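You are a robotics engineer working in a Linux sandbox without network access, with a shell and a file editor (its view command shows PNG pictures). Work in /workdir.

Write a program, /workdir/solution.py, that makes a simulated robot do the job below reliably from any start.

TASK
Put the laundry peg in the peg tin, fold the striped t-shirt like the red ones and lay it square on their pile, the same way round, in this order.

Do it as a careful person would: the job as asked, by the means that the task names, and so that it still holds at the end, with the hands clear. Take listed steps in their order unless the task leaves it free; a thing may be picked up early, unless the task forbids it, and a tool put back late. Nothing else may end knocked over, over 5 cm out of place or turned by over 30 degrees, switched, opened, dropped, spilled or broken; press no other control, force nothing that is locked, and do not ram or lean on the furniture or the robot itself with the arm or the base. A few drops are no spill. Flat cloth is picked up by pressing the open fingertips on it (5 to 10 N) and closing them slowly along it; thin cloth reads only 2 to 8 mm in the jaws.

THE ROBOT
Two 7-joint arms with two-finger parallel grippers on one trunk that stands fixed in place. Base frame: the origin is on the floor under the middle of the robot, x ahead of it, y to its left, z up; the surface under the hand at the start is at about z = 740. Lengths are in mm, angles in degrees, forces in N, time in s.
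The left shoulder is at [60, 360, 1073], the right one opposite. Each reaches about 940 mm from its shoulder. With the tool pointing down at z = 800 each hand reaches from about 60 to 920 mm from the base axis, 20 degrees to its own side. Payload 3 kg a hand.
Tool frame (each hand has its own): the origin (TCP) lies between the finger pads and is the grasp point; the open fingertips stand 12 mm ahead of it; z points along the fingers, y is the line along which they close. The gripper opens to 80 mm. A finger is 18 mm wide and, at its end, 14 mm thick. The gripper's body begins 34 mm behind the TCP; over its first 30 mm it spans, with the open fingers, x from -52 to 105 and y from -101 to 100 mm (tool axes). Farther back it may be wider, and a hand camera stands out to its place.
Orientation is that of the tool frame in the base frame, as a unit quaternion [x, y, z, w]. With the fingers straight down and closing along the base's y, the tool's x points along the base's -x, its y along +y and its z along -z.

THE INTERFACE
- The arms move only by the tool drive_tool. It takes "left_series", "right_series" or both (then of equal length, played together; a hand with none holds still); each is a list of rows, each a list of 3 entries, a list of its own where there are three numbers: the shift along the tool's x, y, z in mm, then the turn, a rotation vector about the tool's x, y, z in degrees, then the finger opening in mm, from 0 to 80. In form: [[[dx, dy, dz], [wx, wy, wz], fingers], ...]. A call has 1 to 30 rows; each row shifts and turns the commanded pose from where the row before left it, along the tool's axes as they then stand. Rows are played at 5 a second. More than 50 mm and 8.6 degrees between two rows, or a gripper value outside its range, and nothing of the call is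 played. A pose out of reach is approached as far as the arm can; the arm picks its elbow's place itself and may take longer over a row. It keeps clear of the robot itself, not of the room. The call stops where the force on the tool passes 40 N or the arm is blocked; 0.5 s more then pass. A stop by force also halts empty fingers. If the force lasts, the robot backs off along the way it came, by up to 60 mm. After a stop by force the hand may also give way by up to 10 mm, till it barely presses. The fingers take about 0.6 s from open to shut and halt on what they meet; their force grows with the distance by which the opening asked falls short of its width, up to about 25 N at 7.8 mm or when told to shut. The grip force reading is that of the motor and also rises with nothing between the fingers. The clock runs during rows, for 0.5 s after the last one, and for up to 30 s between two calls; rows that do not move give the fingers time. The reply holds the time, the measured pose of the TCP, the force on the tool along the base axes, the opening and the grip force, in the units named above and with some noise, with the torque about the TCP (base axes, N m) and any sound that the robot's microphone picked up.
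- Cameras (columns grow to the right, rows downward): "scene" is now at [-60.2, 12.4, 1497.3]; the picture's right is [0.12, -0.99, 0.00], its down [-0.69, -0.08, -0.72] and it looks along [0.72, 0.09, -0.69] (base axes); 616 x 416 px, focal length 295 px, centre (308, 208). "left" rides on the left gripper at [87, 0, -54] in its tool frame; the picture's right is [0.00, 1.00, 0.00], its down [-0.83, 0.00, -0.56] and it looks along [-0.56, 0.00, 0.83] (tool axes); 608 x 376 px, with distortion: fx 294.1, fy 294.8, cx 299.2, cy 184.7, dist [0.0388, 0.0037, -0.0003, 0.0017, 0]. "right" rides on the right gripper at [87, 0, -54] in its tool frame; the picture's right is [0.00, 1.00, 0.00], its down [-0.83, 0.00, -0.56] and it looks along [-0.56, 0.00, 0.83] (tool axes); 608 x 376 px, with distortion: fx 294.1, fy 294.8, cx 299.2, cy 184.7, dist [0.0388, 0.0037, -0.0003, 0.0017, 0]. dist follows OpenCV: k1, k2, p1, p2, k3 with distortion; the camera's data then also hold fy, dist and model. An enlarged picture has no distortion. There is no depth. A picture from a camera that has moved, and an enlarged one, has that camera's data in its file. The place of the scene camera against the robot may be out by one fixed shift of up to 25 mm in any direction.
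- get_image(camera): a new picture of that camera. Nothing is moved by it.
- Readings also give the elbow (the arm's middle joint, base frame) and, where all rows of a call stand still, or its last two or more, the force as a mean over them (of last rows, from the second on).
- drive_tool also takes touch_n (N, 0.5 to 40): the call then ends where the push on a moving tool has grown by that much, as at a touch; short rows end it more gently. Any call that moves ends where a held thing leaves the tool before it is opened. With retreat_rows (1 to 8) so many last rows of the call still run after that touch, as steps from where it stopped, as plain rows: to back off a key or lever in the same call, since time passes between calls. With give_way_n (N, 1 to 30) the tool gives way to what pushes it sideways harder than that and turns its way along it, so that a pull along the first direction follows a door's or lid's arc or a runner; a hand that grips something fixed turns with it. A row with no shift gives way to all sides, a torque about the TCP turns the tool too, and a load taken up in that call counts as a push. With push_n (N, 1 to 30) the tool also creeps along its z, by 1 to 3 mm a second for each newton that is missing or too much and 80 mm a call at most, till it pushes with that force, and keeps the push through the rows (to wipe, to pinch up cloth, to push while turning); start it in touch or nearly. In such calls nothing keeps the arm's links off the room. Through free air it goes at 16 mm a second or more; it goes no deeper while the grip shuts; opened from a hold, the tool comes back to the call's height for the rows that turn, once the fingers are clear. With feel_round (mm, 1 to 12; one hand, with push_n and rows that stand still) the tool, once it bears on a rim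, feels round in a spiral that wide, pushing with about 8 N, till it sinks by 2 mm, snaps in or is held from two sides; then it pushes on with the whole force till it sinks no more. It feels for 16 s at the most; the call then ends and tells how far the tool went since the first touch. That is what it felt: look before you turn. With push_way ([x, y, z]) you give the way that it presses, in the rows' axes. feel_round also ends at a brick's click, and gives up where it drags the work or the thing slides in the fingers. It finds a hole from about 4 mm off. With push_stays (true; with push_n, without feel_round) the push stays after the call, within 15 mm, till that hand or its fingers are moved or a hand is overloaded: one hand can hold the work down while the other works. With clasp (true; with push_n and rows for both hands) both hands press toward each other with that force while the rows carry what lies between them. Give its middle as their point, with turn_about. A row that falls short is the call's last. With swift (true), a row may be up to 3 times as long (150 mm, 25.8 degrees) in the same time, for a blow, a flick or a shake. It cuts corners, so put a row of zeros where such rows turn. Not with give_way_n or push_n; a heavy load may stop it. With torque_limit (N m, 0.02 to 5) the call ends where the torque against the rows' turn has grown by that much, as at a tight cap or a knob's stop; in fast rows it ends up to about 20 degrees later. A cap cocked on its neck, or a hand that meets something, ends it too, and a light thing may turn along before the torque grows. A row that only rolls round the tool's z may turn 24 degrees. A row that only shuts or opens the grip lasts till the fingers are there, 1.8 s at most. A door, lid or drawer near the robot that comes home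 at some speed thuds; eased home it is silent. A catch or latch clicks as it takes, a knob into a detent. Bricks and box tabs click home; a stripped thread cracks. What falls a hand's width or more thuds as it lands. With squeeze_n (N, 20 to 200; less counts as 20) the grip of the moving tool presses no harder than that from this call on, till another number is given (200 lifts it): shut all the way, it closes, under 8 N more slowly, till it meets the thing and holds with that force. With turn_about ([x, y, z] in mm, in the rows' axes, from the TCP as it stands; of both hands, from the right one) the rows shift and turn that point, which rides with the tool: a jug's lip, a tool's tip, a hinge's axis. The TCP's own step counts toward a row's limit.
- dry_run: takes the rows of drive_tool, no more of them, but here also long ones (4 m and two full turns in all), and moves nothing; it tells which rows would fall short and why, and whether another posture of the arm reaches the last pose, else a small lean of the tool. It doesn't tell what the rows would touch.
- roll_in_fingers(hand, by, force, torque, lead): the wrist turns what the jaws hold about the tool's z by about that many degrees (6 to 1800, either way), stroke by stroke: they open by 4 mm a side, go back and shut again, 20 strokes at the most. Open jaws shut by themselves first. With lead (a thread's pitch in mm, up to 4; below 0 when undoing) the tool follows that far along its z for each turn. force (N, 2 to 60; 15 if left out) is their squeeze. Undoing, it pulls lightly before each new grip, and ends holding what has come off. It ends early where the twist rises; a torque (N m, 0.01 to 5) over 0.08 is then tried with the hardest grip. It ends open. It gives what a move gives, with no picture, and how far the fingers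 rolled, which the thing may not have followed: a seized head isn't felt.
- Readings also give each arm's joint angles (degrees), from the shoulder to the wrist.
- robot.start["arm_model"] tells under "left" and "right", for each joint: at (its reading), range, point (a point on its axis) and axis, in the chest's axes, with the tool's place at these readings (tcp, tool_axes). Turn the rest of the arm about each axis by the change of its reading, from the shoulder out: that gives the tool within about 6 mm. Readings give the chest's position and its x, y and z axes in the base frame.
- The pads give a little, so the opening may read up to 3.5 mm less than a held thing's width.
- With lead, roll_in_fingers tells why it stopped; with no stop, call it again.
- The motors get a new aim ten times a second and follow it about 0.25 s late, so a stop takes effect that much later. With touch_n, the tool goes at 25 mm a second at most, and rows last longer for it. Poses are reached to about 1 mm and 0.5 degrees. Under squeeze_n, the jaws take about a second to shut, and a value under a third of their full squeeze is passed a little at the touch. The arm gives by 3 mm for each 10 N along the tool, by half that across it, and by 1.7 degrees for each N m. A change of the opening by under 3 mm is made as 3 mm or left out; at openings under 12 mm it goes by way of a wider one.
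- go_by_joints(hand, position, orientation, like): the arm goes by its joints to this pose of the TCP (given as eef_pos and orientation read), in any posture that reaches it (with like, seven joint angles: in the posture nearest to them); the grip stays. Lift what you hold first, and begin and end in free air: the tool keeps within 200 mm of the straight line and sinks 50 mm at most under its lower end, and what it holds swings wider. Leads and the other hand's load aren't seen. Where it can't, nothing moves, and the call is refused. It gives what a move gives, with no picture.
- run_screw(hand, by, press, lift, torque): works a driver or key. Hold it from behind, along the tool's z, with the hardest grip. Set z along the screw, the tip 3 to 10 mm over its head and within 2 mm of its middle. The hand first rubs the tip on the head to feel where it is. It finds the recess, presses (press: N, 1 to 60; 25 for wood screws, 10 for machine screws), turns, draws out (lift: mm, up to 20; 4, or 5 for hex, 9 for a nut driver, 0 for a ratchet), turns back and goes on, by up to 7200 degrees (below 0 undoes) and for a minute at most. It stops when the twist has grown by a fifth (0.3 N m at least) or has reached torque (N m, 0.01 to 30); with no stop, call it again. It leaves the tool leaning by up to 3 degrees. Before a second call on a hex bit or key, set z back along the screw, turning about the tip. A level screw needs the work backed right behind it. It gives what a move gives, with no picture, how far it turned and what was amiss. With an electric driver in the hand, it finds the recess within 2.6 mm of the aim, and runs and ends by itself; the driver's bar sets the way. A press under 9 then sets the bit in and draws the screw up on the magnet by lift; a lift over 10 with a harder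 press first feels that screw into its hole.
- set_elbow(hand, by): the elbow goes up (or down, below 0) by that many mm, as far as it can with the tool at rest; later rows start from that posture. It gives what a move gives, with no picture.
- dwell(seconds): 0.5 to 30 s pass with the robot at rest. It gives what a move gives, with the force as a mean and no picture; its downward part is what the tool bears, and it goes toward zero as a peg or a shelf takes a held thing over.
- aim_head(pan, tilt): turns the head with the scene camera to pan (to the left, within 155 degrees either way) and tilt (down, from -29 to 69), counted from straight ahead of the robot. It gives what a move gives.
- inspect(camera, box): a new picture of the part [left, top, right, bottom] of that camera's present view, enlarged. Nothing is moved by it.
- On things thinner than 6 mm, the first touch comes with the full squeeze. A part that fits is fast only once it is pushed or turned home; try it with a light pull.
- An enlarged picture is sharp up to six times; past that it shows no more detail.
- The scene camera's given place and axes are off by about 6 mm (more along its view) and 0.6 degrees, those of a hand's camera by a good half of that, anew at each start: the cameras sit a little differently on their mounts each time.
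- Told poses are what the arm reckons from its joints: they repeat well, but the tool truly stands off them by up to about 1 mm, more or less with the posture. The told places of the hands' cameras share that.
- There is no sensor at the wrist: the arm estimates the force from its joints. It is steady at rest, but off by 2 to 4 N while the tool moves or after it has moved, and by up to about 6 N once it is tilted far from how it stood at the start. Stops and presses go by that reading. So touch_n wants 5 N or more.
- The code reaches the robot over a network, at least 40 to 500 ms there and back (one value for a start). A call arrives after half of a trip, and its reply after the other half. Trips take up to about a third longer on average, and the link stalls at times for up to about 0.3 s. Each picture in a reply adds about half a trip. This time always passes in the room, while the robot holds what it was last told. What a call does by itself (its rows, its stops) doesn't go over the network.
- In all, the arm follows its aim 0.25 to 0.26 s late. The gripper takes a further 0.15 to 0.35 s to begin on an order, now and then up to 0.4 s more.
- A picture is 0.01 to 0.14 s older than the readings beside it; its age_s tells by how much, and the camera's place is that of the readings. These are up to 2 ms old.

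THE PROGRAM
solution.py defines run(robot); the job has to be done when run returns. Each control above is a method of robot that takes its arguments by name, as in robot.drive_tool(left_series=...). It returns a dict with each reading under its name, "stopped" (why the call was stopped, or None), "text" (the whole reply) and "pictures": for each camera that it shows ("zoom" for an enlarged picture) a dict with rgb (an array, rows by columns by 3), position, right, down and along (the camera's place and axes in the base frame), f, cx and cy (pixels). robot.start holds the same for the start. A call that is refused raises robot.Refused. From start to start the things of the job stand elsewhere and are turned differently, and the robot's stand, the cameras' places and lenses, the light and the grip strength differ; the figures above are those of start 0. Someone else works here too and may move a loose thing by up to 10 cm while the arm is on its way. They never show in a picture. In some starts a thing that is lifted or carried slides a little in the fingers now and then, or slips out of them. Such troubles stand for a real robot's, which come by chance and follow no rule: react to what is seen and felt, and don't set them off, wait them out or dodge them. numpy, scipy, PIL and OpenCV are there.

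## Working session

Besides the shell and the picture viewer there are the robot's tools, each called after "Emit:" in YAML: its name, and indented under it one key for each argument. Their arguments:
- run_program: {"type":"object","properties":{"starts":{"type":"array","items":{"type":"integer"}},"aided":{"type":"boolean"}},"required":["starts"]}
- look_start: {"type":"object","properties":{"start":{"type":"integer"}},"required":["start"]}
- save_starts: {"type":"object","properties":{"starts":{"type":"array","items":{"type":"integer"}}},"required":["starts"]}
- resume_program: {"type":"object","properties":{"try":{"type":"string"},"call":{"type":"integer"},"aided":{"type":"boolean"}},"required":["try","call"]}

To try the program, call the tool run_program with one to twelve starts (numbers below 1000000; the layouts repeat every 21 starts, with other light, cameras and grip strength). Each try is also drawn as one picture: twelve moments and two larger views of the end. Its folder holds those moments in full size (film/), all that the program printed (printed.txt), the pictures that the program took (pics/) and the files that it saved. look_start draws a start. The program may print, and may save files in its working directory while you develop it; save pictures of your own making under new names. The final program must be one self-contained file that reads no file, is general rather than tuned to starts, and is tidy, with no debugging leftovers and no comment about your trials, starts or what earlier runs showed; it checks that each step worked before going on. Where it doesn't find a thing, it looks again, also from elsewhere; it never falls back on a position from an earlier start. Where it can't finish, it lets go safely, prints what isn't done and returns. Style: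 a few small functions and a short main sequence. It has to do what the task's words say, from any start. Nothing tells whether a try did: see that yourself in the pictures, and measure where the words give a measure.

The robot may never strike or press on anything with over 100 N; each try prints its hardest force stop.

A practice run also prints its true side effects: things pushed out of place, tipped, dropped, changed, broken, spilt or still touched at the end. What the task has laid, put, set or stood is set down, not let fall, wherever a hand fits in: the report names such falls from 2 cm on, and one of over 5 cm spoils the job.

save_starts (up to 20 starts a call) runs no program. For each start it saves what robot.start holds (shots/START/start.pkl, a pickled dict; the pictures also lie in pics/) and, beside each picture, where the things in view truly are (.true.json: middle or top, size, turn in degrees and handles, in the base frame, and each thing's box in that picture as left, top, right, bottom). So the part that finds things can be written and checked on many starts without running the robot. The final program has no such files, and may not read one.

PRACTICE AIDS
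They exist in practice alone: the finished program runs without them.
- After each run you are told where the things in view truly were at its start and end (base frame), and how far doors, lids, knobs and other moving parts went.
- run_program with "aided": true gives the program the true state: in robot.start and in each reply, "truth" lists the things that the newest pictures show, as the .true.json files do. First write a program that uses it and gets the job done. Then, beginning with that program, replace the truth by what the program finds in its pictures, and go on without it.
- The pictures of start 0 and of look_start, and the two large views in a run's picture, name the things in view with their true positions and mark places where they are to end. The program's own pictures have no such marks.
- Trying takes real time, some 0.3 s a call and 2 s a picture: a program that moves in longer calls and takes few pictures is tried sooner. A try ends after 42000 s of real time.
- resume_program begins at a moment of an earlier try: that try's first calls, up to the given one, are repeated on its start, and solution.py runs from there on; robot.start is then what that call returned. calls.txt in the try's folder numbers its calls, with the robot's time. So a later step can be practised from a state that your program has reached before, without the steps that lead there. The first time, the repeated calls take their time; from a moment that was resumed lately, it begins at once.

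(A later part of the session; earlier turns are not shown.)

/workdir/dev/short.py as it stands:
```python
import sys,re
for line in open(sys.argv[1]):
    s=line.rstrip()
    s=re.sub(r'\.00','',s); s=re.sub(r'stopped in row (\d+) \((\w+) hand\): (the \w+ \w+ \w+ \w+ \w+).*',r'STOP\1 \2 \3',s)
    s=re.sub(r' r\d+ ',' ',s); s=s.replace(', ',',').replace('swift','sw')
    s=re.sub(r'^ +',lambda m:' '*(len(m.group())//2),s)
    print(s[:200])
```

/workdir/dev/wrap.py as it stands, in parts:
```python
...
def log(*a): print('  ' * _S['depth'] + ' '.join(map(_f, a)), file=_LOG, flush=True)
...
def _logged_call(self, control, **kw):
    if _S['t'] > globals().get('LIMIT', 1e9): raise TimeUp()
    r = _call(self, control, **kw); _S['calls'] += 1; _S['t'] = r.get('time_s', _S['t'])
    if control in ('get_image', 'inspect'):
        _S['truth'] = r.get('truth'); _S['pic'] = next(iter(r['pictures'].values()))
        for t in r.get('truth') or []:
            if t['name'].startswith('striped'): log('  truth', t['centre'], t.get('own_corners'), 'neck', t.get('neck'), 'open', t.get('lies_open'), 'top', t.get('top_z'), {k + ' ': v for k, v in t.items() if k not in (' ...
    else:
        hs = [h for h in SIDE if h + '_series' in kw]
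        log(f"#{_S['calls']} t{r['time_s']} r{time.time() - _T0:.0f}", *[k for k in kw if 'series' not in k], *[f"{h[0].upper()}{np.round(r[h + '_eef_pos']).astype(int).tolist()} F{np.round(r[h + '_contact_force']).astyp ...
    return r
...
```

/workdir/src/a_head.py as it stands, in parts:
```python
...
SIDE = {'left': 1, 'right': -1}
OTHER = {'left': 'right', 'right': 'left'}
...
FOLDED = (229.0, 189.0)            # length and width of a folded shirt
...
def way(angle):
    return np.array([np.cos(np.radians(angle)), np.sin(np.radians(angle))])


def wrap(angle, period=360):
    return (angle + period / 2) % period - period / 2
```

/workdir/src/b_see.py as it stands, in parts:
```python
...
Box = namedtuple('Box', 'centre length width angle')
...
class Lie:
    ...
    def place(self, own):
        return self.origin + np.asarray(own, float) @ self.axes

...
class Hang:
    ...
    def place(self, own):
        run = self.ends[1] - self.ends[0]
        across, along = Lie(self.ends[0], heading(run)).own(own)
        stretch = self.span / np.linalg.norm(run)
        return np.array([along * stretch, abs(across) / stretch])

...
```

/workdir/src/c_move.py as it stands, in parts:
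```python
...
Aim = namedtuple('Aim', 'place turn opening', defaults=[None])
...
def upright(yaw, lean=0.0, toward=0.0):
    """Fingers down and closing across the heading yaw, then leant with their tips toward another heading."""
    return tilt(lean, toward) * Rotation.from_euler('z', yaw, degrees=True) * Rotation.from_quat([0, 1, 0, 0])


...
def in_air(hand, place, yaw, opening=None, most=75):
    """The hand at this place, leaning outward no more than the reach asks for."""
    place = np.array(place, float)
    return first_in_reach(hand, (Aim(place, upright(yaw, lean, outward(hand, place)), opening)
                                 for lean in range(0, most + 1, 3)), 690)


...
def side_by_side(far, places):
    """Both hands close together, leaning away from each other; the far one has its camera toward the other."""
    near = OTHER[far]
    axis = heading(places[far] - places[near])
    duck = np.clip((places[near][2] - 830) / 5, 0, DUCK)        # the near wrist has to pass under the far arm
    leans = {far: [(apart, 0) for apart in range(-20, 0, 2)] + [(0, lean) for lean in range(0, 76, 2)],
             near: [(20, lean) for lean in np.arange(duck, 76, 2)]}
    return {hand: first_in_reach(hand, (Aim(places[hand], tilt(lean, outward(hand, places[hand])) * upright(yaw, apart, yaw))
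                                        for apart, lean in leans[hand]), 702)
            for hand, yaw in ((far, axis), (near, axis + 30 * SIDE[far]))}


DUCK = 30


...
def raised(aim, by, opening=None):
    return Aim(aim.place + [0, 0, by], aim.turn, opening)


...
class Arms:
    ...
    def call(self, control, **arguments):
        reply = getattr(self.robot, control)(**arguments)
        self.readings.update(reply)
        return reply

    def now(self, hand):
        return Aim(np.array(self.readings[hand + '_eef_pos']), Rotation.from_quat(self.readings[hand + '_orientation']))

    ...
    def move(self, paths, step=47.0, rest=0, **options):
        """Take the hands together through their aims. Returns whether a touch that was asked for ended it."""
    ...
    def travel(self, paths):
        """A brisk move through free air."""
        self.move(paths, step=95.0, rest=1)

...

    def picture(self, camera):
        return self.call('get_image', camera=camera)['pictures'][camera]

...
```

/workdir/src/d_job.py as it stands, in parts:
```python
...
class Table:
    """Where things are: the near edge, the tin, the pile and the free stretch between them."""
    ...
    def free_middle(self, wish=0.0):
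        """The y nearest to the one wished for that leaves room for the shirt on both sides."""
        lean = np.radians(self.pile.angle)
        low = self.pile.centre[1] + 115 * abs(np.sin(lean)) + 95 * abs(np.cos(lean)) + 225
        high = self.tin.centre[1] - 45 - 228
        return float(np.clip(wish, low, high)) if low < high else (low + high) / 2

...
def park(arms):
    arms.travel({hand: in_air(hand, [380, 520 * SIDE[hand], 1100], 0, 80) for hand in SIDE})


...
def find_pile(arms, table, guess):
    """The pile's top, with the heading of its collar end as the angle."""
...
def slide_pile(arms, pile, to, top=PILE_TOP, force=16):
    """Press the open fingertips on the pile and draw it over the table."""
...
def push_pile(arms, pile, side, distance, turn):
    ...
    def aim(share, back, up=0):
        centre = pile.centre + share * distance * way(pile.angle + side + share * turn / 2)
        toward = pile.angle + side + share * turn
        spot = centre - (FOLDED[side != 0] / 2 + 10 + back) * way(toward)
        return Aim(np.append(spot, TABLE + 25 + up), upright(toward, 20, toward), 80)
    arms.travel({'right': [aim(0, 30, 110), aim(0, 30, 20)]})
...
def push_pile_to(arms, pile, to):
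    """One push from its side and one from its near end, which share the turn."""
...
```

```bash
cd /workdir && sed -i 's/FOLDED\[side != 0\]/FOLDED[int(side != 0)]/' src/d_job.py && cat > dev/e8.py <<'E'

import os
_N = int(os.getcwd().split('start')[-1].split('_')[0]) if 'start' in os.getcwd() else 0
def long_rows(arms, L):
    rows = {}
    for h in SIDE:
        at, rows[h + '_series'] = arms.now(h), []
        for aims in L:
            to = aims[h]
            rows[h + '_series'].append([at.turn.inv().apply(to.place - at.place).tolist(), (at.turn.inv() * to.turn).as_rotvec(degrees=True).tolist(), 30]); at = to
    return rows
def at(far, c, a, z): return side_by_side(far, {far: np.append(np.array(c) + 75 * way(a), z), OTHER[far]: np.append(np.array(c) - 75 * way(a), z)})
def hands_test(arms):
    park(arms); Z = 752
    def ask(name, L):
        L = [{h: raised(a._replace(place=a.place + [0, 130 * SIDE[h], 0]), 130) for h, a in L[0].items()}, {h: raised(a, 80) for h, a in L[0].items()}] + L
        t = time.time(); r = arms.robot.dry_run(**long_rows(arms, L)); print(name, round(time.time() - t, 1), {k: v for k, v in r.items() if k != 'pictures'})
    for y0 in (-125, 45):
        ask(f'fold {y0}', [at('right', [624, y0 + y], 0, z) for y, z in ((-205, Z), (-115, 870), (0, 925), (100, 875), (170, 775), (200, 875))])
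    for y0, far in ((-125, 'right'), (-125, 'left'), (-40, 'right'), (45, 'left')):
        s = np.array([624., y0 + 20]); c = np.array([636, min(-240, y0 - 160)]); end = c - 95 * way(15); top = end + 225 * way(15); T = 15 + 90 * SIDE[far]
        ask(f'carry {y0} {far}', [at(far, s, 0, Z), at(far, s + [0, 30], 0, 852), at(far, s + [0, 20], T / 4, 947), at(far, .75 * s + .25 * top, .55 * T, 1020), at(far, top, T, 1016),
                                        at(far, end + 192 * way(15), T, 970), at(far, end + 100 * way(15), T, 885), at(far, end, T, 808), at(far, end - 36 * way(15), T, 894)])
def pile_test(arms):
    table = Table(arms); table.middle = table.free_middle()
    home = find_pile(arms, table, table.pile); print('pile', np.round(np.hstack(home)))
    for k in range(3):
        pile = find_pile(arms, table, home)
        near = Box(np.array([636., -250 if _N == 3 else -295]), *FOLDED, 15)
        slide_pile(arms, pile, near, force=(16, 8, 24)[k]); pile = find_pile(arms, table, near); print('near', np.round(np.hstack(pile)))
        push_pile_to(arms, pile, home); print('back', np.round(np.hstack(find_pile(arms, table, home))))
def dev_run(robot):
    arms = Arms(robot)
    (pile_test if _N in (3, 16) else hands_test)(arms)
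E
python3 - <<'E'
s=open('/workdir/dev/wrap.py').read()
s=s.replace("""g{r[h + '_grasp_force']:.0f}" for h in hs]""","""g{r[h + '_grasp_force']:.0f} q{np.round(r[h + '_joint angles']).astype(int).tolist()}".replace(', ', ',') for h in hs]""")
open('/workdir/dev/wrap.py','w').write(s)
s=open('/workdir/dev/short.py').read()
s=s.replace("    s=line.rstrip()\n","    s=line.rstrip()\n    if len(sys.argv)<3: s=re.sub(r' q\\[.*?\\]','',s)\n").replace("s[:200]","s[:230]")
open('/workdir/dev/short.py','w').write(s)
E
dev/build.sh dev/e8.py
```

```text
(no output)
```

Emit:
run_program:
  starts: [3,16,5]
  aided: true

```text
start 3: the program ran to its end; ended at 23 s after 16 calls; force stops 1, the hardest at 40 N; side effects: yd pile was pushed out of place; picture: runs/016_start3/film.png
truly, at the start (base frame, mm): laundry peg middle [604.0, -82.0, 748.0], turned 130.0 degrees; tin top [740.0, 350.0, 744.0], turned 0.0 degrees; striped t-shirt middle [737.0, 79.0, 762.0], its own corners (two of the hem, then the upper outer ends) [[695.0, 44.0, 743.0], [740.0, 86.0, 742.0], [785.0, 28.0, 741.0], [665.0, 179.0, 742.0]], the middle of its top edge [773.0, 125.0, 742.0], 22% lying open; peg tin middle [740.0, 350.0, 757.0], turned 0.0 degrees
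truly, at the end (base frame, mm): laundry peg middle [604.0, -82.0, 748.0], turned 130.0 degrees; tin top [740.0, 350.0, 744.0], turned 0.0 degrees; striped t-shirt middle [737.0, 79.0, 762.0], its own corners (two of the hem, then the upper outer ends) [[695.0, 44.0, 743.0], [740.0, 86.0, 742.0], [785.0, 28.0, 741.0], [665.0, 179.0, 742.0]], the middle of its top edge [773.0, 125.0, 742.0], 22% lying open; folded red t-shirt middle [659.0, -277.0, 750.0], turned -87.0 degrees; folded red t-shirt middle [658.0, -283.0, 771.0], turned -85.0 degrees; peg tin middle [740.0, 350.0, 757.0], turned 0.0 degrees
pile [ 857. -389.  221.  178.  -28.]
near [ 641. -249.  219.  178.    9.]
 File "solution.py", line 959, in push_pile
    arms.move({'right': [aim(0, 20)] + [aim(share, 0) for share in np.linspace(0, 1, 4)] + [aim(1, 25), aim(1, 30, 110)]}, step=20)
    ~~~~~~~~~^^^^^^^^^^^^^^^^^^^^^^^^^^^^^^^^^^^^^^^^^^^^^^^^^^^^^^^^^^^^^^^^^^^^^^^^^^^^^^^^^^^^^^^^^^^^^^^^^^^^^^^^^^^^^^^^^^^^^^
  File "solution.py", line 451, in move
    raise (Slip if 'held thing left' in stopped else Trouble)(stopped)
<run_path>.Trouble: stopped in row 7 (right hand): the force on the tool passed its limit at 40 N (the readings are from after the stop); the commanded pose is now the measured one

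sim time 23.1

start 16: the program ran to its end; ended at 23 s after 16 calls; force stops 1, the hardest at 40 N; side effects: yd pile was pushed out of place; picture: runs/016_start16/film.png
truly, at the start (base frame, mm): laundry peg middle [616.0, -137.0, 748.0], turned 106.0 degrees; tin top [740.0, 350.0, 744.0], turned 0.0 degrees; striped t-shirt middle [692.0, 27.0, 762.0], its own corners (two of the hem, then the upper outer ends) [[641.0, 4.0, 743.0], [696.0, 33.0, 742.0], [724.0, -35.0, 741.0], [648.0, 142.0, 742.0]], the middle of its top edge [738.0, 62.0, 742.0], 22% lying open; peg tin middle [740.0, 350.0, 757.0], turned 0.0 degrees; folded red t-shirt middle [777.0, -353.0, 771.0], turned -76.0 degrees; folded red t-shirt middle [775.0, -344.0, 750.0], turned -79.0 degrees
truly, at the end (base frame, mm): laundry peg middle [616.0, -137.0, 748.0], turned 106.0 degrees; tin top [740.0, 350.0, 744.0], turned 0.0 degrees; striped t-shirt middle [692.0, 27.0, 762.0], its own corners (two of the hem, then the upper outer ends) [[641.0, 4.0, 743.0], [696.0, 33.0, 742.0], [724.0, -35.0, 741.0], [648.0, 142.0, 742.0]], the middle of its top edge [738.0, 62.0, 742.0], 22% lying open; folded red t-shirt middle [653.0, -317.0, 750.0], turned -77.0 degrees; folded red t-shirt middle [654.0, -325.0, 771.0], turned -75.0 degrees; peg tin middle [740.0, 350.0, 757.0], turned 0.0 degrees
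pile [ 773. -358.  223.  181.   14.]
near [ 640. -298.  222.  181.   15.]
 File "solution.py", line 959, in push_pile
    arms.move({'right': [aim(0, 20)] + [aim(share, 0) for share in np.linspace(0, 1, 4)] + [aim(1, 25), aim(1, 30, 110)]}, step=20)
    ~~~~~~~~~^^^^^^^^^^^^^^^^^^^^^^^^^^^^^^^^^^^^^^^^^^^^^^^^^^^^^^^^^^^^^^^^^^^^^^^^^^^^^^^^^^^^^^^^^^^^^^^^^^^^^^^^^^^^^^^^^^^^^^
  File "solution.py", line 451, in move
    raise (Slip if 'held thing left' in stopped else Trouble)(stopped)
<run_path>.Trouble: stopped in row 8 (right hand): the force on the tool passed its limit at 40 N (the readings are from after the stop); the commanded pose is now the measured one

sim time 23.1

start 5: the program ran to its end; ended at 3 s after 7 calls; force stops 0; side effects: none; picture: runs/016_start5/film.png
truly, at the start (base frame, mm): laundry peg middle [833.0, -294.0, 748.0], turned 168.0 degrees; tin top [790.0, 200.0, 744.0], turned 0.0 degrees; striped t-shirt middle [782.0, -70.0, 762.0], its own corners (two of the hem, then the upper outer ends) [[728.0, -84.0, 743.0], [787.0, -65.0, 742.0], [804.0, -136.0, 741.0], [758.0, 51.0, 742.0]], the middle of its top edge [833.0, -43.0, 742.0], 22% lying open; peg tin middle [790.0, 200.0, 757.0], turned 0.0 degrees; folded red t-shirt middle [788.0, -536.0, 771.0], turned -81.0 degrees; folded red t-shirt middle [788.0, -527.0, 750.0], turned -83.0 degrees
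truly, at the end (base frame, mm): laundry peg middle [833.0, -294.0, 748.0], turned 168.0 degrees; tin top [790.0, 200.0, 744.0], turned 0.0 degrees; striped t-shirt middle [782.0, -70.0, 762.0], its own corners (two of the hem, then the upper outer ends) [[728.0, -84.0, 743.0], [787.0, -65.0, 742.0], [804.0, -136.0, 741.0], [758.0, 51.0, 742.0]], the middle of its top edge [833.0, -43.0, 742.0], 22% lying open
r); short by 6.0 mm and 3.0 degrees; another posture of the arm reaches the last pose)', 'left hand would fall short': 'row 7, 8, 9 (row 7: joint 7 at its end (1 is at the shoulder); short by 6.0 mm and 3.0 degrees; another posture of the arm reaches the last pose)', 'truth': [{'name': 'laundry peg', 'centre': [833.0, -294.0, 748.0], 'size': [80.0, 13.0, 17.0], 'yaw': 168.0, 'tilt': 0, 'foot_top_z': [740.0, 757.0]}, {'name': 'tin', 'top': [790.0, 200.0, 744.0], 'size': [119.0, 79.0], 'yaw': 0.0}, {'name': 'striped t-shirt', 'centre': [782.0, -70.0, 762.0], 'corners': [[769.0, -164.0, 756.0], [892.0, -57.0, 750.0], [747.0, 54.0, 745.0], [670.0, -68.0, 755.0]], 'top_z': 805.0, 'own_corners': [[728.0, -84.0, 743.0], [787.0, -65.0, 742.0], [804.0, -136.0, 741.0], [758.0, 51.0, 742.0]], 'lies_open': 0.22, 'neck': [833.0, -43.0, 742.0]}]}
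carry -40 right 1.2 {'stopped': None, 'text': 'every row is in reach', 'every row is in reach': '', 'truth': [{'name': 'laundry peg', 'centre': [833.0, -294.0, 748.0], 'size': [80.0, 13.0, 17.0], 'yaw': 168.0, 'tilt': 0, 'foot_top_z': [740.0, 757.0]}, {'name': 'tin', 'top': [790.0, 200.0, 744.0], 'size': [119.0, 79.0], 'yaw': 0.0}, {'name': 'striped t-shirt', 'centre': [782.0, -70.0, 762.0], 'corners': [[769.0, -164.0, 756.0], [892.0, -57.0, 750.0], [747.0, 54.0, 745.0], [670.0, -68.0, 755.0]], 'top_z': 805.0, 'own_corners': [[728.0, -84.0, 743.0], [787.0, -65.0, 742.0], [804.0, -136.0, 741.0], [758.0, 51.0, 742.0]], 'lies_open': 0.22, 'neck': [833.0, -43.0, 742.0]}]}
carry 45 left 2.5 {'stopped': None, 'text': 'left hand would fall short: row 7 (row 7: joint 7 at its end (1 is at the shoulder); short by 6.0 mm and 1.0 degrees; another posture of the arm reaches the last pose)', 'left hand would fall short': 'row 7 (row 7: joint 7 at its end (1 is at the shoulder); short by 6.0 mm and 1.0 degrees; another posture of the arm reaches the last pose)', 'truth': [{'name': 'laundry peg', 'centre': [833.0, -294.0, 748.0], 'size': [80.0, 13.0, 17.0], 'yaw': 168.0, 'tilt': 0, 'foot_top_z': [740.0, 757.0]}, {'name': 'tin', 'top': [790.0, 200.0, 744.0], 'size': [119.0, 79.0], 'yaw': 0.0}, {'name': 'striped t-shirt', 'centre': [782.0, -70.0, 762.0], 'corners': [[769.0, -164.0, 756.0], [892.0, -57.0, 750.0], [747.0, 54.0, 745.0], [670.0, -68.0, 755.0]], 'top_z': 805.0, 'own_corners': [[728.0, -84.0, 743.0], [787.0, -65.0, 742.0], [804.0, -136.0, 741.0], [758.0, 51.0, 742.0]], 'lies_open': 0.22, 'neck': [833.0, -43.0, 742.0]}]}
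sim time 1.8
```

```bash
cd /workdir; sed "s/, 'truth'.*//; s/, '[a-z ]*hand would.*//" runs/016_start5/printed.txt | cut -c1-600; python3 dev/short.py runs/016_start16/log.txt | grep -v truth | tail -32 | head -16;  python3 dev/short.py runs/016_start3/log.txt | grep '#1[0-9]'
```

```text
fold -125 1.2 {'stopped': None, 'text': 'every row is in reach', 'every row is in reach': ''
fold 45 4.1 {'stopped': None, 'text': 'right hand would fall short: row 7 (row 7: the arm would meet the other arm; short by 4.0 mm and 1.0 degrees; another posture of the arm reaches the last pose)'
carry -125 right 1.1 {'stopped': None, 'text': 'every row is in reach', 'every row is in reach': ''
carry -125 left 2.4 {'stopped': None, 'text': 'left hand would fall short: row 7, 8, 9 (row 7: joint 7 at its end (1 is at the shoulder); short by 6.0 mm and 3.0 degrees; another posture of the arm reaches the last pose)'
carry -40 right 1.2 {'stopped': None, 'text': 'every row is in reach', 'every row is in reach': ''
carry 45 left 2.5 {'stopped': None, 'text': 'left hand would fall short: row 7 (row 7: joint 7 at its end (1 is at the shoulder); short by 6.0 mm and 1.0 degrees; another posture of the arm reaches the last pose)'
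sim time 1.8
 #12 t16.8 R[636,-296,888] F[0,0,-1] w80.0 g0
> find_pile . . ([636.0,-295.0],229,189,15)
 #13 t18.1 sw L[470,450,1020] F[-2,0,-1] w80.0 g0 R[626,-295,1070] F[1,1,0] w80.0 g0
  view v05_find_pile
 < find_box ([640.2,-297.8],222.28,181.10,15.15)
< find_pile ([640.2,-297.8],222.28,181.10,15.15)
> push_pile . ([640.2,-297.8],222.28,181.10,15.15) -90 92.07 -0.37
 #15 t20.8 sw R[604,-168,785] F[0,1,1] w80.0 g0
 #16 t23.1 R[622,-226,768] F[-1,1,2] w80.0 g0 STOP8 right the force on the tool passed
 !  push_pile STOP8 right the force on the tool passed
Traceback (most recent call last):
 File "solution.py",line 1146,in run
  try: (globals().get('dev_run') or _run)(robot)
    ~~~~~~~~~~~~~~~~~~~~~~~~~~~~~~~~~~^^^^^^^
 File "solution.py",line 1088,in dev_run
  (pile_test if _N in (3,16) else hands_test)(arms)
```

View /workdir/runs/016_start16/film.png

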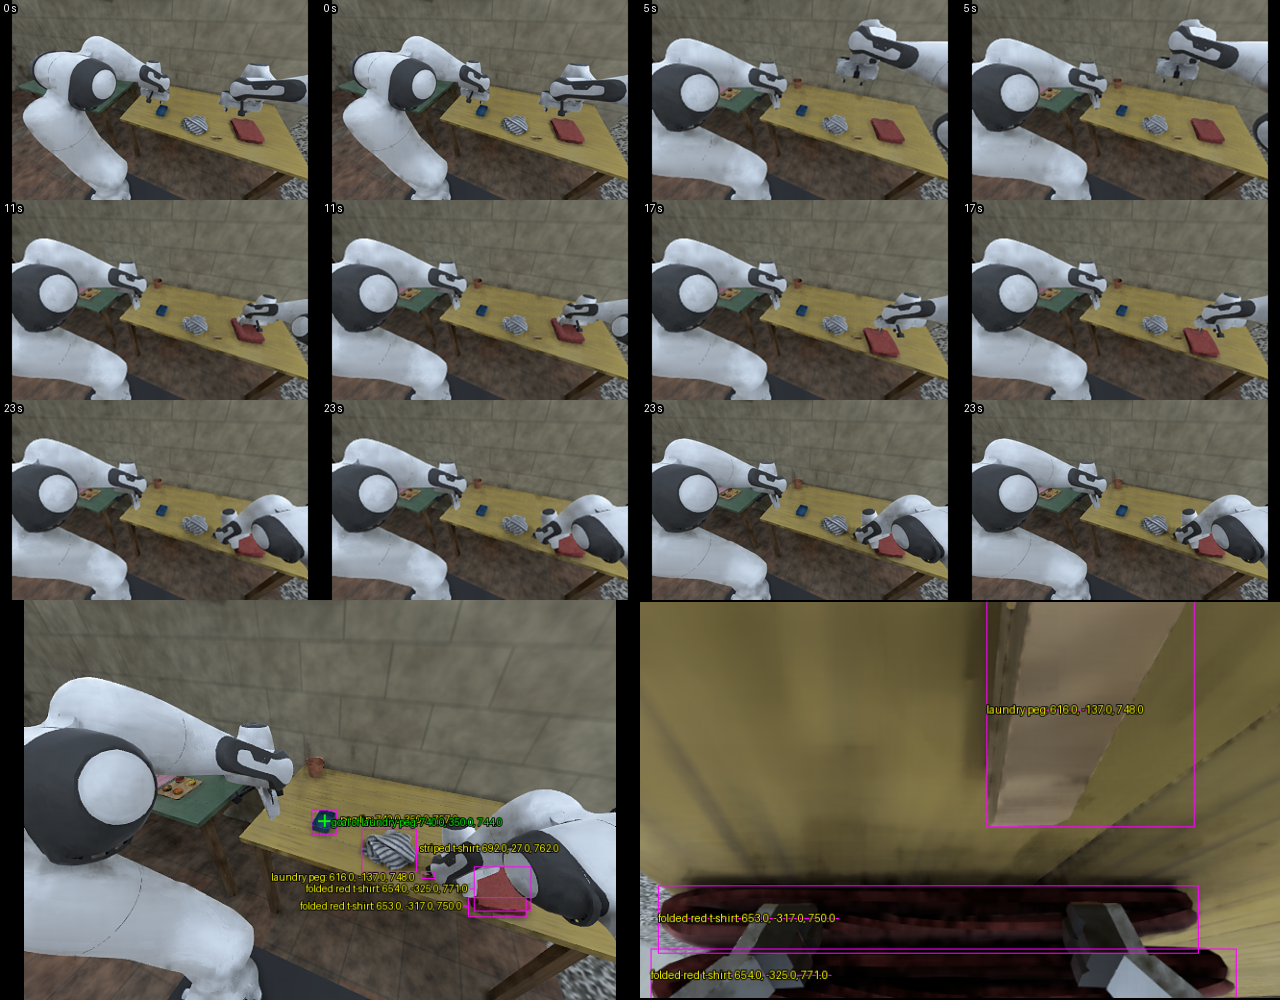

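```bash
cd /workdir && python3 - <<'E'
c=open('src/c_move.py').read()
c=c.replace("((far, axis), (near, axis + 30 * SIDE[far]))}","((far, axis + TURN_FAR * SIDE[far]), (near, axis + TURN_NEAR * SIDE[far]))}").replace("DUCK = 30\n","DUCK, TURN_FAR, TURN_NEAR = 15, 0, 30\n")
c=c.replace('''    def picture(self, camera):''','''    def raise_elbows(self):
        """Undo the drift of the elbows, which would bring the arms in each other's way."""
        for hand in SIDE:
            if abs(self.readings[hand + '_joint angles'][2]) > 12:
                self.call('set_elbow', hand=hand, by=300)

    def picture(self, camera):''')
open('src/c_move.py','w').write(c)
d=open('src/d_job.py').read()
d=d.replace("upright(toward, 20, toward), 80)","upright(toward, 16, toward), 80)")
open('src/d_job.py','w').write(d)
E
cat > dev/e8.py <<'E'

import os
_N = int(os.getcwd().split('start')[-1].split('_')[0]) if 'start' in os.getcwd() else 0
def err(arms, aims):
    e = max(np.linalg.norm(arms.now(h).place - a.place) for h, a in aims.items()); d = max(np.degrees((arms.now(h).turn.inv() * a.turn).magnitude()) for h, a in aims.items())
    return '.' if e < 3 and d < 1.5 else f'{e:.0f}/{d:.0f}'
def reset(arms):
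    for h in SIDE:
        a = in_air(h, [380, 520 * SIDE[h], 1100], 0)
        if np.abs(np.array(arms.readings[h + '_joint angles'])[[2, 4]]).max() > 20 or np.linalg.norm(arms.now(h).place - a.place) > 10:
            try: arms.call('go_by_joints', hand=h, position=a.place.tolist(), orientation=a.turn.as_quat().tolist(), like=[-26, -35, 0, 150, 0, 60, -26])
            except Exception as e: print('refused', e)
def seq(arms, name, L):
    out = []; t = _S['t']
    try: park(arms)
    except Trouble: pass
    q = [np.round(arms.readings[h + '_joint angles'][2]) for h in SIDE]; t = _S['t']
    arms.raise_elbows(); q += [np.round(arms.readings[h + '_joint angles'][2]) for h in SIDE] + [round(_S['t'] - t, 1)]; reset(arms); log('=====', name, q)
    L = [{h: raised(a, max(0, 835 - a.place[2])) for h, a in aims.items()} for aims in L]
    try:
        arms.travel({h: raised(a._replace(place=a.place + [0, 130 * SIDE[h], 0]), 50, 40) for h, a in L[0].items()})
        for aims in L:
            arms.move(aims, rest=1); out.append(err(arms, aims))
    except Trouble as t: out.append('STOP')
    print(name, ' '.join(out))
    try: arms.move({h: Aim(arms.now(h).place + [-30, 120 * SIDE[h], 30], arms.now(h).turn) for h in SIDE})
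    except Trouble: pass
def at(far, c, a, z): return side_by_side(far, {far: np.append(np.array(c) + 75 * way(a), z), OTHER[far]: np.append(np.array(c) - 75 * way(a), z)})
def hands_test(arms):
    global DUCK, TURN_FAR, TURN_NEAR
    DUCK, TURN_FAR, TURN_NEAR = {0: (0, 0, 30), 1: (15, 0, 30), 2: (0, -20, 30), 3: (15, -20, 30), 4: (0, 0, 10), 6: (15, 0, 10), 7: (0, -20, 10), 9: (0, -15, 45), 10: (0, 0, 50), 11: (0, 15, 30)}[_N]
    print(DUCK, TURN_FAR, TURN_NEAR); Z = 752
    for y0 in (-123, -25, 40):
        seq(arms, f'fold {y0}', [at('right', [624, y0 + y], 0, z) for y, z in ((-205, Z), (-115, 870), (0, 925), (100, 875), (170, 775), (200, 875))])
    for far in ('right', 'left'):
      for y0 in (-123, -25, 40):
        h = 15 if far == 'right' else 5
        s = np.array([624., y0 + 20]); c = np.array([636, min(-220, y0 - 150)]); end = c - 95 * way(h); top = end + 225 * way(h); T = h + 90 * SIDE[far]
        seq(arms, f'carry {y0} {far}', [at(far, s, 0, Z), at(far, s + [0, 10], 0, 852), at(far, s, T / 4, 947), at(far, .75 * s + .25 * top, .55 * T, 1020), at(far, top, T, 1016),
                                        at(far, end + 192 * way(h), T, 970), at(far, end + 100 * way(h), T, 885), at(far, end, T, 808), at(far, end - 36 * way(h), T, 894)])
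def pile_test(arms):
    table = Table(arms); table.middle = table.free_middle()
    home = find_pile(arms, table, table.pile); print('pile', np.round(np.hstack(home)))
    for k in range(3):
        pile = find_pile(arms, table, home)
        near = Box(np.array([636., -330]), *FOLDED, 15)
        slide_pile(arms, pile, near, force=(16, 8, 24)[k]); pile = find_pile(arms, table, near); print('near', np.round(np.hstack(pile)))
        push_pile_to(arms, pile, home); print('back', np.round(np.hstack(find_pile(arms, table, home))))
def dev_run(robot):
    arms = Arms(robot)
    (pile_test if _N in (15, 17) else hands_test)(arms)
E
dev/build.sh dev/e8.py; python3 dev/fake.py 15 | tail -3;  python3 dev/fake.py 3 | tail -3
```

```text
back [ 799. -439.  229.  189.   15.]
sim time 43.6
{}
carry 40 left . . . . . . . . .
sim time 160.1
{}
numpy/_core/fromnumeric.py:3860: RuntimeWarning: Mean of empty slice.
  return _methods._mean(a, axis=axis, dtype=dtype,
numpy/_core/_methods.py:144: RuntimeWarning: invalid value encountered in scalar divide
  ret = ret.dtype.type(ret / rcount)
```

Emit:
run_program:
  starts: [0,1,2,3,4,6,7,9,10,11,15,17]
  aided: true

```text
start 0: the program ran to its end; ended at 242 s after 120 calls; force stops 0; side effects: none; picture: runs/017_start0/film.png
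truly, at the start (base frame, mm): laundry peg middle [622.0, -131.0, 748.0], turned -34.0 degrees; tin top [740.0, 400.0, 744.0], turned 0.0 degrees; striped t-shirt middle [801.0, 102.0, 762.0], its own corners (two of the hem, then the upper outer ends) [[752.0, 74.0, 743.0], [804.0, 108.0, 742.0], [839.0, 43.0, 741.0], [747.0, 212.0, 742.0]], the middle of its top edge [843.0, 141.0, 742.0], 22% lying open; folded red t-shirt middle [763.0, -341.0, 771.0], turned -64.0 degrees; folded red t-shirt middle [760.0, -341.0, 750.0], turned -67.0 degrees; peg tin middle [740.0, 400.0, 757.0], turned 0.0 degrees
truly, at the end (base frame, mm): laundry peg middle [622.0, -131.0, 748.0], turned -34.0 degrees; tin top [740.0, 400.0, 744.0], turned 0.0 degrees; striped t-shirt middle [801.0, 102.0, 762.0], its own corners (two of the hem, then the upper outer ends) [[752.0, 74.0, 743.0], [804.0, 108.0, 742.0], [839.0, 43.0, 741.0], [747.0, 212.0, 742.0]], the middle of its top edge [843.0, 141.0, 742.0], 22% lying open; folded red t-shirt middle [763.0, -341.0, 771.0], turned -64.0 degrees; folded red t-shirt middle [760.0, -341.0, 750.0], turned -67.0 degrees
0 0 30
fold -123 . . . . . .
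fold -25 . . . . 51/8 .
fold 40 . . . . . .
carry -123 right . . . . . . . . .
carry -25 right . . . . . . . . .
carry 40 right . . . . . . . . .
carry -123 left . . . . . . . . .
carry -25 left . . . . . . . . .
carry 40 left . . . . . . . . .
sim time 242.0

start 1: the program ran to its end; ended at 260 s after 124 calls; force stops 0; side effects: none; picture: runs/017_start1/film.png
truly, at the start (base frame, mm): laundry peg middle [690.0, -282.0, 748.0], turned -3.0 degrees; tin top [740.0, 250.0, 744.0], turned 0.0 degrees; striped t-shirt middle [721.0, -50.0, 762.0], its own corners (two of the hem, then the upper outer ends) [[670.0, -72.0, 743.0], [725.0, -44.0, 742.0], [752.0, -112.0, 741.0], [679.0, 66.0, 742.0]], the middle of its top edge [767.0, -15.0, 742.0], 22% lying open; peg tin middle [740.0, 250.0, 757.0], turned 0.0 degrees; folded red t-shirt middle [835.0, -435.0, 771.0], turned -78.0 degrees; folded red t-shirt middle [834.0, -426.0, 750.0], turned -80.0 degrees
truly, at the end (base frame, mm): laundry peg middle [690.0, -282.0, 748.0], turned -3.0 degrees; tin top [740.0, 250.0, 744.0], turned 0.0 degrees; striped t-shirt middle [721.0, -50.0, 762.0], its own corners (two of the hem, then the upper outer ends) [[670.0, -72.0, 743.0], [725.0, -44.0, 742.0], [752.0, -112.0, 741.0], [679.0, 66.0, 742.0]], the middle of its top edge [767.0, -15.0, 742.0], 22% lying open; folded red t-shirt middle [835.0, -435.0, 771.0], turned -78.0 degrees; folded red t-shirt middle [834.0, -426.0, 750.0], turned -80.0 degrees; peg tin middle [740.0, 250.0, 757.0], turned 0.0 degrees
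15 0 30
fold -123 . . . . . .
fold -25 . . . . 9/2 .
fold 40 . . . . . .
carry -123 right . . . . . . . . .
carry -25 right . . . . . . . . .
carry 40 right . . . . . . . . .
carry -123 left . . . . . . . . .
carry -25 left . . . . . . . . .
carry 40 left . . . . . . . . .
sim time 259.6

start 2: the program ran to its end; ended at 213 s after 118 calls; force stops 0; side effects: none; picture: runs/017_start2/film.png
truly, at the start (base frame, mm): laundry peg middle [671.0, -228.0, 748.0], turned -78.0 degrees; tin top [740.0, 250.0, 744.0], turned 0.0 degrees; striped t-shirt middle [708.0, -57.0, 762.0], its own corners (two of the hem, then the upper outer ends) [[653.0, -63.0, 743.0], [714.0, -53.0, 742.0], [720.0, -126.0, 741.0], [703.0, 66.0, 742.0]], the middle of its top edge [763.0, -39.0, 742.0], 22% lying open; peg tin middle [740.0, 250.0, 757.0], turned 0.0 degrees; folded red t-shirt middle [773.0, -421.0, 771.0], turned -74.0 degrees; folded red t-shirt middle [771.0, -413.0, 750.0], turned -77.0 degrees
truly, at the end (base frame, mm): laundry peg middle [671.0, -228.0, 748.0], turned -78.0 degrees; tin top [740.0, 250.0, 744.0], turned 0.0 degrees; striped t-shirt middle [708.0, -57.0, 762.0], its own corners (two of the hem, then the upper outer ends) [[653.0, -63.0, 743.0], [714.0, -53.0, 742.0], [720.0, -126.0, 741.0], [703.0, 66.0, 742.0]], the middle of its top edge [763.0, -39.0, 742.0], 22% lying open; folded red t-shirt middle [773.0, -421.0, 771.0], turned -74.0 degrees; folded red t-shirt middle [771.0, -413.0, 750.0], turned -77.0 degrees; peg tin middle [740.0, 250.0, 757.0], turned 0.0 degrees
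0 -20 30
fold -123 . . . . . .
fold -25 . . . . 50/9 .
fold 40 . . . 5/0 . .
carry -123 right . . . . . . . . .
carry -25 right . . . . . . . . .
carry 40 right . . . . . . . . .
carry -123 left . . . . . . . . .
carry -25 left . . . . . . . . .
carry 40 left . . . . . . . . .
sim time 212.9

start 3: the program ran to its end; ended at 242 s after 124 calls; force stops 0; side effects: none; picture: runs/017_start3/film.png
truly, at the start (base frame, mm): laundry peg middle [604.0, -82.0, 748.0], turned 130.0 degrees; tin top [740.0, 350.0, 744.0], turned 0.0 degrees; striped t-shirt middle [737.0, 79.0, 762.0], its own corners (two of the hem, then the upper outer ends) [[695.0, 44.0, 743.0], [740.0, 86.0, 742.0], [785.0, 28.0, 741.0], [665.0, 179.0, 742.0]], the middle of its top edge [773.0, 125.0, 742.0], 22% lying open; peg tin middle [740.0, 350.0, 757.0], turned 0.0 degrees
truly, at the end (base frame, mm): laundry peg middle [604.0, -82.0, 748.0], turned 130.0 degrees; tin top [740.0, 350.0, 744.0], turned 0.0 degrees; striped t-shirt middle [737.0, 79.0, 762.0], its own corners (two of the hem, then the upper outer ends) [[695.0, 44.0, 743.0], [740.0, 86.0, 742.0], [785.0, 28.0, 741.0], [665.0, 179.0, 742.0]], the middle of its top edge [773.0, 125.0, 742.0], 22% lying open; folded red t-shirt middle [869.0, -389.0, 771.0], turned -118.0 degrees; folded red t-shirt middle [868.0, -380.0, 750.0], turned -121.0 degrees
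15 -20 30
fold -123 . . . . . .
fold -25 . . . . 12/2 .
fold 40 . . . . . .
carry -123 right . . . . . . . . .
carry -25 right . . . . . . . . .
carry 40 right . . . . . . . . .
carry -123 left . . . . . . . . .
carry -25 left . . . . . . . . .
carry 40 left . . . . . . . . .
sim time 242.3

start 4: the program ran to its end; ended at 220 s after 118 calls; force stops 0; side effects: none; picture: runs/017_start4/film.png
truly, at the start (base frame, mm): laundry peg middle [663.0, -196.0, 748.0], turned -82.0 degrees; tin top [740.0, 350.0, 744.0], turned 0.0 degrees; striped t-shirt middle [689.0, 44.0, 762.0], its own corners (two of the hem, then the upper outer ends) [[636.0, 29.0, 743.0], [694.0, 49.0, 742.0], [711.0, -22.0, 741.0], [664.0, 165.0, 742.0]], the middle of its top edge [740.0, 72.0, 742.0], 22% lying open; folded red t-shirt middle [688.0, -373.0, 771.0], turned -90.0 degrees; folded red t-shirt middle [686.0, -371.0, 750.0], turned -92.0 degrees; peg tin middle [740.0, 350.0, 757.0], turned 0.0 degrees
truly, at the end (base frame, mm): laundry peg middle [663.0, -196.0, 748.0], turned -82.0 degrees; tin top [740.0, 350.0, 744.0], turned 0.0 degrees; striped t-shirt middle [689.0, 44.0, 762.0], its own corners (two of the hem, then the upper outer ends) [[636.0, 29.0, 743.0], [694.0, 49.0, 742.0], [711.0, -22.0, 741.0], [664.0, 165.0, 742.0]], the middle of its top edge [740.0, 72.0, 742.0], 22% lying open; folded red t-shirt middle [688.0, -373.0, 771.0], turned -90.0 degrees; folded red t-shirt middle [686.0, -371.0, 750.0], turned -92.0 degrees
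0 0 10
fold -123 . . . . . .
fold -25 . . . . 51/8 17/3
fold 40 . . . . 76/19 32/7
carry -123 right . . . . . . . . .
carry -25 right . . . . . . . . .
carry 40 right . . . . . . . . .
carry -123 left . . . . . . . . .
carry -25 left . . . . . . . . .
carry 40 left . . . . . . . . .
sim time 219.8

start 6: the program ran to its end; ended at 275 s after 123 calls; force stops 0; side effects: none; picture: runs/017_start6/film.png
truly, at the start (base frame, mm): laundry peg middle [717.0, -52.0, 748.0], turned 0.0 degrees; tin top [790.0, 400.0, 744.0], turned 0.0 degrees; striped t-shirt middle [731.0, 33.0, 763.0], its own corners (two of the hem, then the upper outer ends) [[673.0, 31.0, 742.0], [737.0, 36.0, 742.0], [735.0, -38.0, 751.0], [736.0, 156.0, 741.0]], the middle of its top edge [787.0, 46.0, 742.0], 22% lying open; peg tin middle [790.0, 400.0, 757.0], turned 0.0 degrees; folded red t-shirt middle [754.0, -358.0, 771.0], turned -104.0 degrees; folded red t-shirt middle [752.0, -356.0, 750.0], turned -107.0 degrees
truly, at the end (base frame, mm): laundry peg middle [717.0, -52.0, 748.0], turned 0.0 degrees; tin top [790.0, 400.0, 744.0], turned 0.0 degrees; striped t-shirt middle [731.0, 33.0, 763.0], its own corners (two of the hem, then the upper outer ends) [[673.0, 31.0, 742.0], [737.0, 36.0, 742.0], [735.0, -38.0, 751.0], [736.0, 156.0, 741.0]], the middle of its top edge [787.0, 46.0, 742.0], 22% lying open; folded red t-shirt middle [754.0, -358.0, 771.0], turned -104.0 degrees; folded red t-shirt middle [752.0, -356.0, 750.0], turned -107.0 degrees
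15 0 10
fold -123 . . . . . .
fold -25 . . . . 19/3 .
fold 40 . . . . 31/8 37/6
carry -123 right . . . . . . . . .
carry -25 right . . . . . . . . .
carry 40 right . . . . . . . . .
carry -123 left . . . . . . . . .
carry -25 left . . . . . . . . .
carry 40 left . . . . . . . . .
sim time 274.5

start 7: the program ran to its end; ended at 218 s after 119 calls; force stops 0; side effects: none; picture: runs/017_start7/film.png
truly, at the start (base frame, mm): laundry peg middle [664.0, -202.0, 748.0], turned -179.0 degrees; tin top [740.0, 350.0, 744.0], turned 0.0 degrees; striped t-shirt middle [735.0, 8.0, 762.0], its own corners (two of the hem, then the upper outer ends) [[693.0, -28.0, 743.0], [737.0, 15.0, 742.0], [784.0, -41.0, 741.0], [659.0, 106.0, 741.0]], the middle of its top edge [768.0, 55.0, 742.0], 22% lying open; peg tin middle [740.0, 350.0, 757.0], turned 0.0 degrees; folded red t-shirt middle [741.0, -358.0, 771.0], turned -84.0 degrees; folded red t-shirt middle [741.0, -352.0, 750.0], turned -87.0 degrees
truly, at the end (base frame, mm): laundry peg middle [664.0, -202.0, 748.0], turned -179.0 degrees; tin top [740.0, 350.0, 744.0], turned 0.0 degrees; striped t-shirt middle [735.0, 8.0, 762.0], its own corners (two of the hem, then the upper outer ends) [[693.0, -28.0, 743.0], [737.0, 15.0, 742.0], [784.0, -41.0, 741.0], [659.0, 106.0, 741.0]], the middle of its top edge [768.0, 55.0, 742.0], 22% lying open; folded red t-shirt middle [741.0, -358.0, 771.0], turned -84.0 degrees; folded red t-shirt middle [741.0, -352.0, 750.0], turned -87.0 degrees
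0 -20 10
fold -123 . . . . . .
fold -25 . . . 105/8 59/9 36/5
fold 40 . . . 50/7 28/6 38/4
carry -123 right . . . . . . . . .
carry -25 right . . . . . . . . .
carry 40 right . . . . . . . . .
carry -123 left . . . . . . . . .
carry -25 left . . . . . . . . .
carry 40 left . . . . . . . . .
sim time 217.8

start 9: the program ran to its end; ended at 235 s after 119 calls; force stops 0; side effects: none; picture: runs/017_start9/film.png
truly, at the start (base frame, mm): laundry peg middle [794.0, -301.0, 748.0], turned -29.0 degrees; tin top [740.0, 250.0, 744.0], turned 0.0 degrees; striped t-shirt middle [702.0, -75.0, 762.0], its own corners (two of the hem, then the upper outer ends) [[653.0, -102.0, 743.0], [706.0, -69.0, 742.0], [739.0, -135.0, 741.0], [652.0, 37.0, 742.0]], the middle of its top edge [746.0, -38.0, 742.0], 22% lying open; peg tin middle [740.0, 250.0, 757.0], turned 0.0 degrees
truly, at the end (base frame, mm): laundry peg middle [794.0, -301.0, 748.0], turned -29.0 degrees; tin top [740.0, 250.0, 744.0], turned 0.0 degrees; striped t-shirt middle [702.0, -75.0, 762.0], its own corners (two of the hem, then the upper outer ends) [[653.0, -102.0, 743.0], [706.0, -69.0, 742.0], [739.0, -135.0, 741.0], [652.0, 37.0, 742.0]], the middle of its top edge [746.0, -38.0, 742.0], 22% lying open; folded red t-shirt middle [759.0, -486.0, 771.0], turned -69.0 degrees; folded red t-shirt middle [756.0, -482.0, 750.0], turned -72.0 degrees; peg tin middle [740.0, 250.0, 757.0], turned 0.0 degrees
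0 -15 45
fold -123 . . . . . .
fold -25 . . . . 23/4 .
fold 40 . . . 3/0 . .
carry -123 right . . . . . . . . .
carry -25 right . . . . . . . . .
carry 40 right . . . . . . . . .
carry -123 left . . . . . . . . .
carry -25 left . . . . . . . . .
carry 40 left . . . . . . . . .
sim time 235.1

start 10: the program ran to its end; ended at 216 s after 119 calls; force stops 0; side effects: none; picture: runs/017_start10/film.png
truly, at the start (base frame, mm): laundry peg middle [578.0, -136.0, 748.0], turned 104.0 degrees; tin top [740.0, 300.0, 744.0], turned 0.0 degrees; striped t-shirt middle [762.0, -1.0, 762.0], its own corners (two of the hem, then the upper outer ends) [[725.0, -42.0, 743.0], [763.0, 6.0, 742.0], [817.0, -44.0, 741.0], [675.0, 87.0, 742.0]], the middle of its top edge [790.0, 50.0, 742.0], 22% lying open; peg tin middle [740.0, 300.0, 757.0], turned 0.0 degrees
truly, at the end (base frame, mm): laundry peg middle [578.0, -136.0, 748.0], turned 104.0 degrees; tin top [740.0, 300.0, 744.0], turned 0.0 degrees; striped t-shirt middle [762.0, -1.0, 762.0], its own corners (two of the hem, then the upper outer ends) [[725.0, -42.0, 743.0], [763.0, 6.0, 742.0], [817.0, -44.0, 741.0], [675.0, 87.0, 742.0]], the middle of its top edge [790.0, 50.0, 742.0], 22% lying open; folded red t-shirt middle [842.0, -395.0, 771.0], turned -92.0 degrees; folded red t-shirt middle [841.0, -394.0, 750.0], turned -95.0 degrees
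0 0 50
fold -123 . . . . . .
fold -25 . . . . 52/8 .
fold 40 . . . . . .
carry -123 right . . . . . . . . .
carry -25 right . . . . . . . . .
carry 40 right . . . . . . . . .
carry -123 left . . . . . . . . .
carry -25 left . . . . . . . . .
carry 40 left . . . . . . . . .
sim time 216.4

start 11: the program ran to its end; ended at 232 s after 120 calls; force stops 0; side effects: none; picture: runs/017_start11/film.png
truly, at the start (base frame, mm): laundry peg middle [726.0, -218.0, 748.0], turned 22.0 degrees; tin top [740.0, 350.0, 744.0], turned 0.0 degrees; striped t-shirt middle [686.0, 9.0, 762.0], its own corners (two of the hem, then the upper outer ends) [[643.0, -27.0, 743.0], [688.0, 16.0, 742.0], [734.0, -41.0, 741.0], [612.0, 108.0, 742.0]], the middle of its top edge [720.0, 56.0, 742.0], 22% lying open; peg tin middle [740.0, 350.0, 757.0], turned 0.0 degrees
truly, at the end (base frame, mm): tin top [740.0, 350.0, 744.0], turned 0.0 degrees; striped t-shirt middle [686.0, 9.0, 762.0], its own corners (two of the hem, then the upper outer ends) [[643.0, -27.0, 743.0], [688.0, 16.0, 742.0], [734.0, -41.0, 741.0], [612.0, 108.0, 742.0]], the middle of its top edge [720.0, 56.0, 742.0], 22% lying open; folded red t-shirt middle [759.0, -395.0, 771.0], turned -109.0 degrees; folded red t-shirt middle [757.0, -389.0, 750.0], turned -112.0 degrees
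0 15 30
fold -123 . . . . . .
fold -25 . . . . 4/1 .
fold 40 . . . 13/2 . .
carry -123 right . . . . . . . . .
carry -25 right . . . . . . . . .
carry 40 right . . . . . . . . .
carry -123 left . . . . 12/5 53/9 59/6 . 5/0
carry -25 left . . . . 10/4 41/10 . . .
carry 40 left . . . . 15/4 33/7 . . .
sim time 232.3

start 15: the program ran to its end; ended at 13 s after 11 calls; force stops 1, the hardest at 40 N; side effects: yd pile is still touched; picture: runs/017_start15/film.png
truly, at the start (base frame, mm): laundry peg middle [836.0, -242.0, 748.0], turned 15.0 degrees; tin top [740.0, 300.0, 744.0], turned 0.0 degrees; striped t-shirt middle [737.0, -70.0, 762.0], its own corners (two of the hem, then the upper outer ends) [[698.0, -109.0, 743.0], [739.0, -63.0, 742.0], [789.0, -117.0, 741.0], [657.0, 23.0, 742.0]], the middle of its top edge [768.0, -21.0, 742.0], 22% lying open; folded red t-shirt middle [798.0, -439.0, 771.0], turned -78.0 degrees; folded red t-shirt middle [797.0, -430.0, 750.0], turned -81.0 degrees; peg tin middle [740.0, 300.0, 757.0], turned 0.0 degrees
truly, at the end (base frame, mm): laundry peg middle [836.0, -242.0, 748.0], turned 15.0 degrees; tin top [740.0, 300.0, 744.0], turned 0.0 degrees; striped t-shirt middle [737.0, -70.0, 762.0], its own corners (two of the hem, then the upper outer ends) [[698.0, -109.0, 743.0], [739.0, -63.0, 742.0], [789.0, -117.0, 741.0], [657.0, 23.0, 742.0]], the middle of its top edge [768.0, -21.0, 742.0], 22% lying open; folded red t-shirt middle [786.0, -430.0, 769.0], turned -78.0 degrees; folded red t-shirt middle [789.0, -423.0, 750.0], turned -81.0 degrees; peg tin middle [740.0, 300.0, 757.0], turned 0.0 degrees
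pile [ 793. -440.  224.  181.   12.]
line 1156, in g
    try: r = fn(*a, **k)
             ~~^^^^^^^^^
  File "solution.py", line 953, in slide_pile
    arms.move({hand: raised(end, arms.now(hand).place[2] - end.place[2])}, step=20, push_n=force)
    ~~~~~~~~~^^^^^^^^^^^^^^^^^^^^^^^^^^^^^^^^^^^^^^^^^^^^^^^^^^^^^^^^^^^^^^^^^^^^^^^^^^^^^^^^^^^^
  File "solution.py", line 451, in move
    raise (Slip if 'held thing left' in stopped else Trouble)(stopped)
<run_path>.Trouble: stopped in row 3 (right hand): the force on the tool passed its limit at 40 N (the readings are from after the stop); the commanded pose is now the measured one

sim time 13.3

start 17: the program ran to its end; ended at 30 s after 18 calls; force stops 1, the hardest at 40 N; side effects: yd pile was pushed out of place; picture: runs/017_start17/film.png
truly, at the start (base frame, mm): laundry peg middle [765.0, -309.0, 748.0], turned 48.0 degrees; tin top [740.0, 250.0, 744.0], turned 0.0 degrees; striped t-shirt middle [777.0, -111.0, 762.0], its own corners (two of the hem, then the upper outer ends) [[726.0, -132.0, 743.0], [782.0, -106.0, 742.0], [807.0, -175.0, 741.0], [738.0, 5.0, 742.0]], the middle of its top edge [825.0, -78.0, 742.0], 22% lying open; peg tin middle [740.0, 250.0, 757.0], turned 0.0 degrees; folded red t-shirt middle [784.0, -502.0, 771.0], turned -118.0 degrees; folded red t-shirt middle [782.0, -493.0, 750.0], turned -121.0 degrees
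truly, at the end (base frame, mm): laundry peg middle [746.0, -378.0, 748.0], turned -17.0 degrees; tin top [740.0, 250.0, 744.0], turned 0.0 degrees; striped t-shirt middle [777.0, -111.0, 762.0], its own corners (two of the hem, then the upper outer ends) [[726.0, -132.0, 743.0], [782.0, -106.0, 742.0], [807.0, -175.0, 741.0], [738.0, 5.0, 742.0]], the middle of its top edge [825.0, -78.0, 742.0], 22% lying open; folded red t-shirt middle [693.0, -450.0, 771.0], turned -106.0 degrees; folded red t-shirt middle [692.0, -463.0, 750.0], turned -114.0 degrees; peg tin middle [740.0, 250.0, 757.0], turned 0.0 degrees
pile [ 776. -499.  221.  179.  -28.]
near [ 652. -326.  250.  204.    2.]
 File "solution.py", line 965, in push_pile
    arms.move({'right': [aim(0, 20)] + [aim(share, 0) for share in np.linspace(0, 1, 4)] + [aim(1, 25), aim(1, 30, 110)]}, step=20)
    ~~~~~~~~~^^^^^^^^^^^^^^^^^^^^^^^^^^^^^^^^^^^^^^^^^^^^^^^^^^^^^^^^^^^^^^^^^^^^^^^^^^^^^^^^^^^^^^^^^^^^^^^^^^^^^^^^^^^^^^^^^^^^^^
  File "solution.py", line 451, in move
    raise (Slip if 'held thing left' in stopped else Trouble)(stopped)
<run_path>.Trouble: stopped in row 9 (right hand): the force on the tool passed its limit at 40 N (the readings are from after the stop); the commanded pose is now the measured one

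sim time 30.0
```

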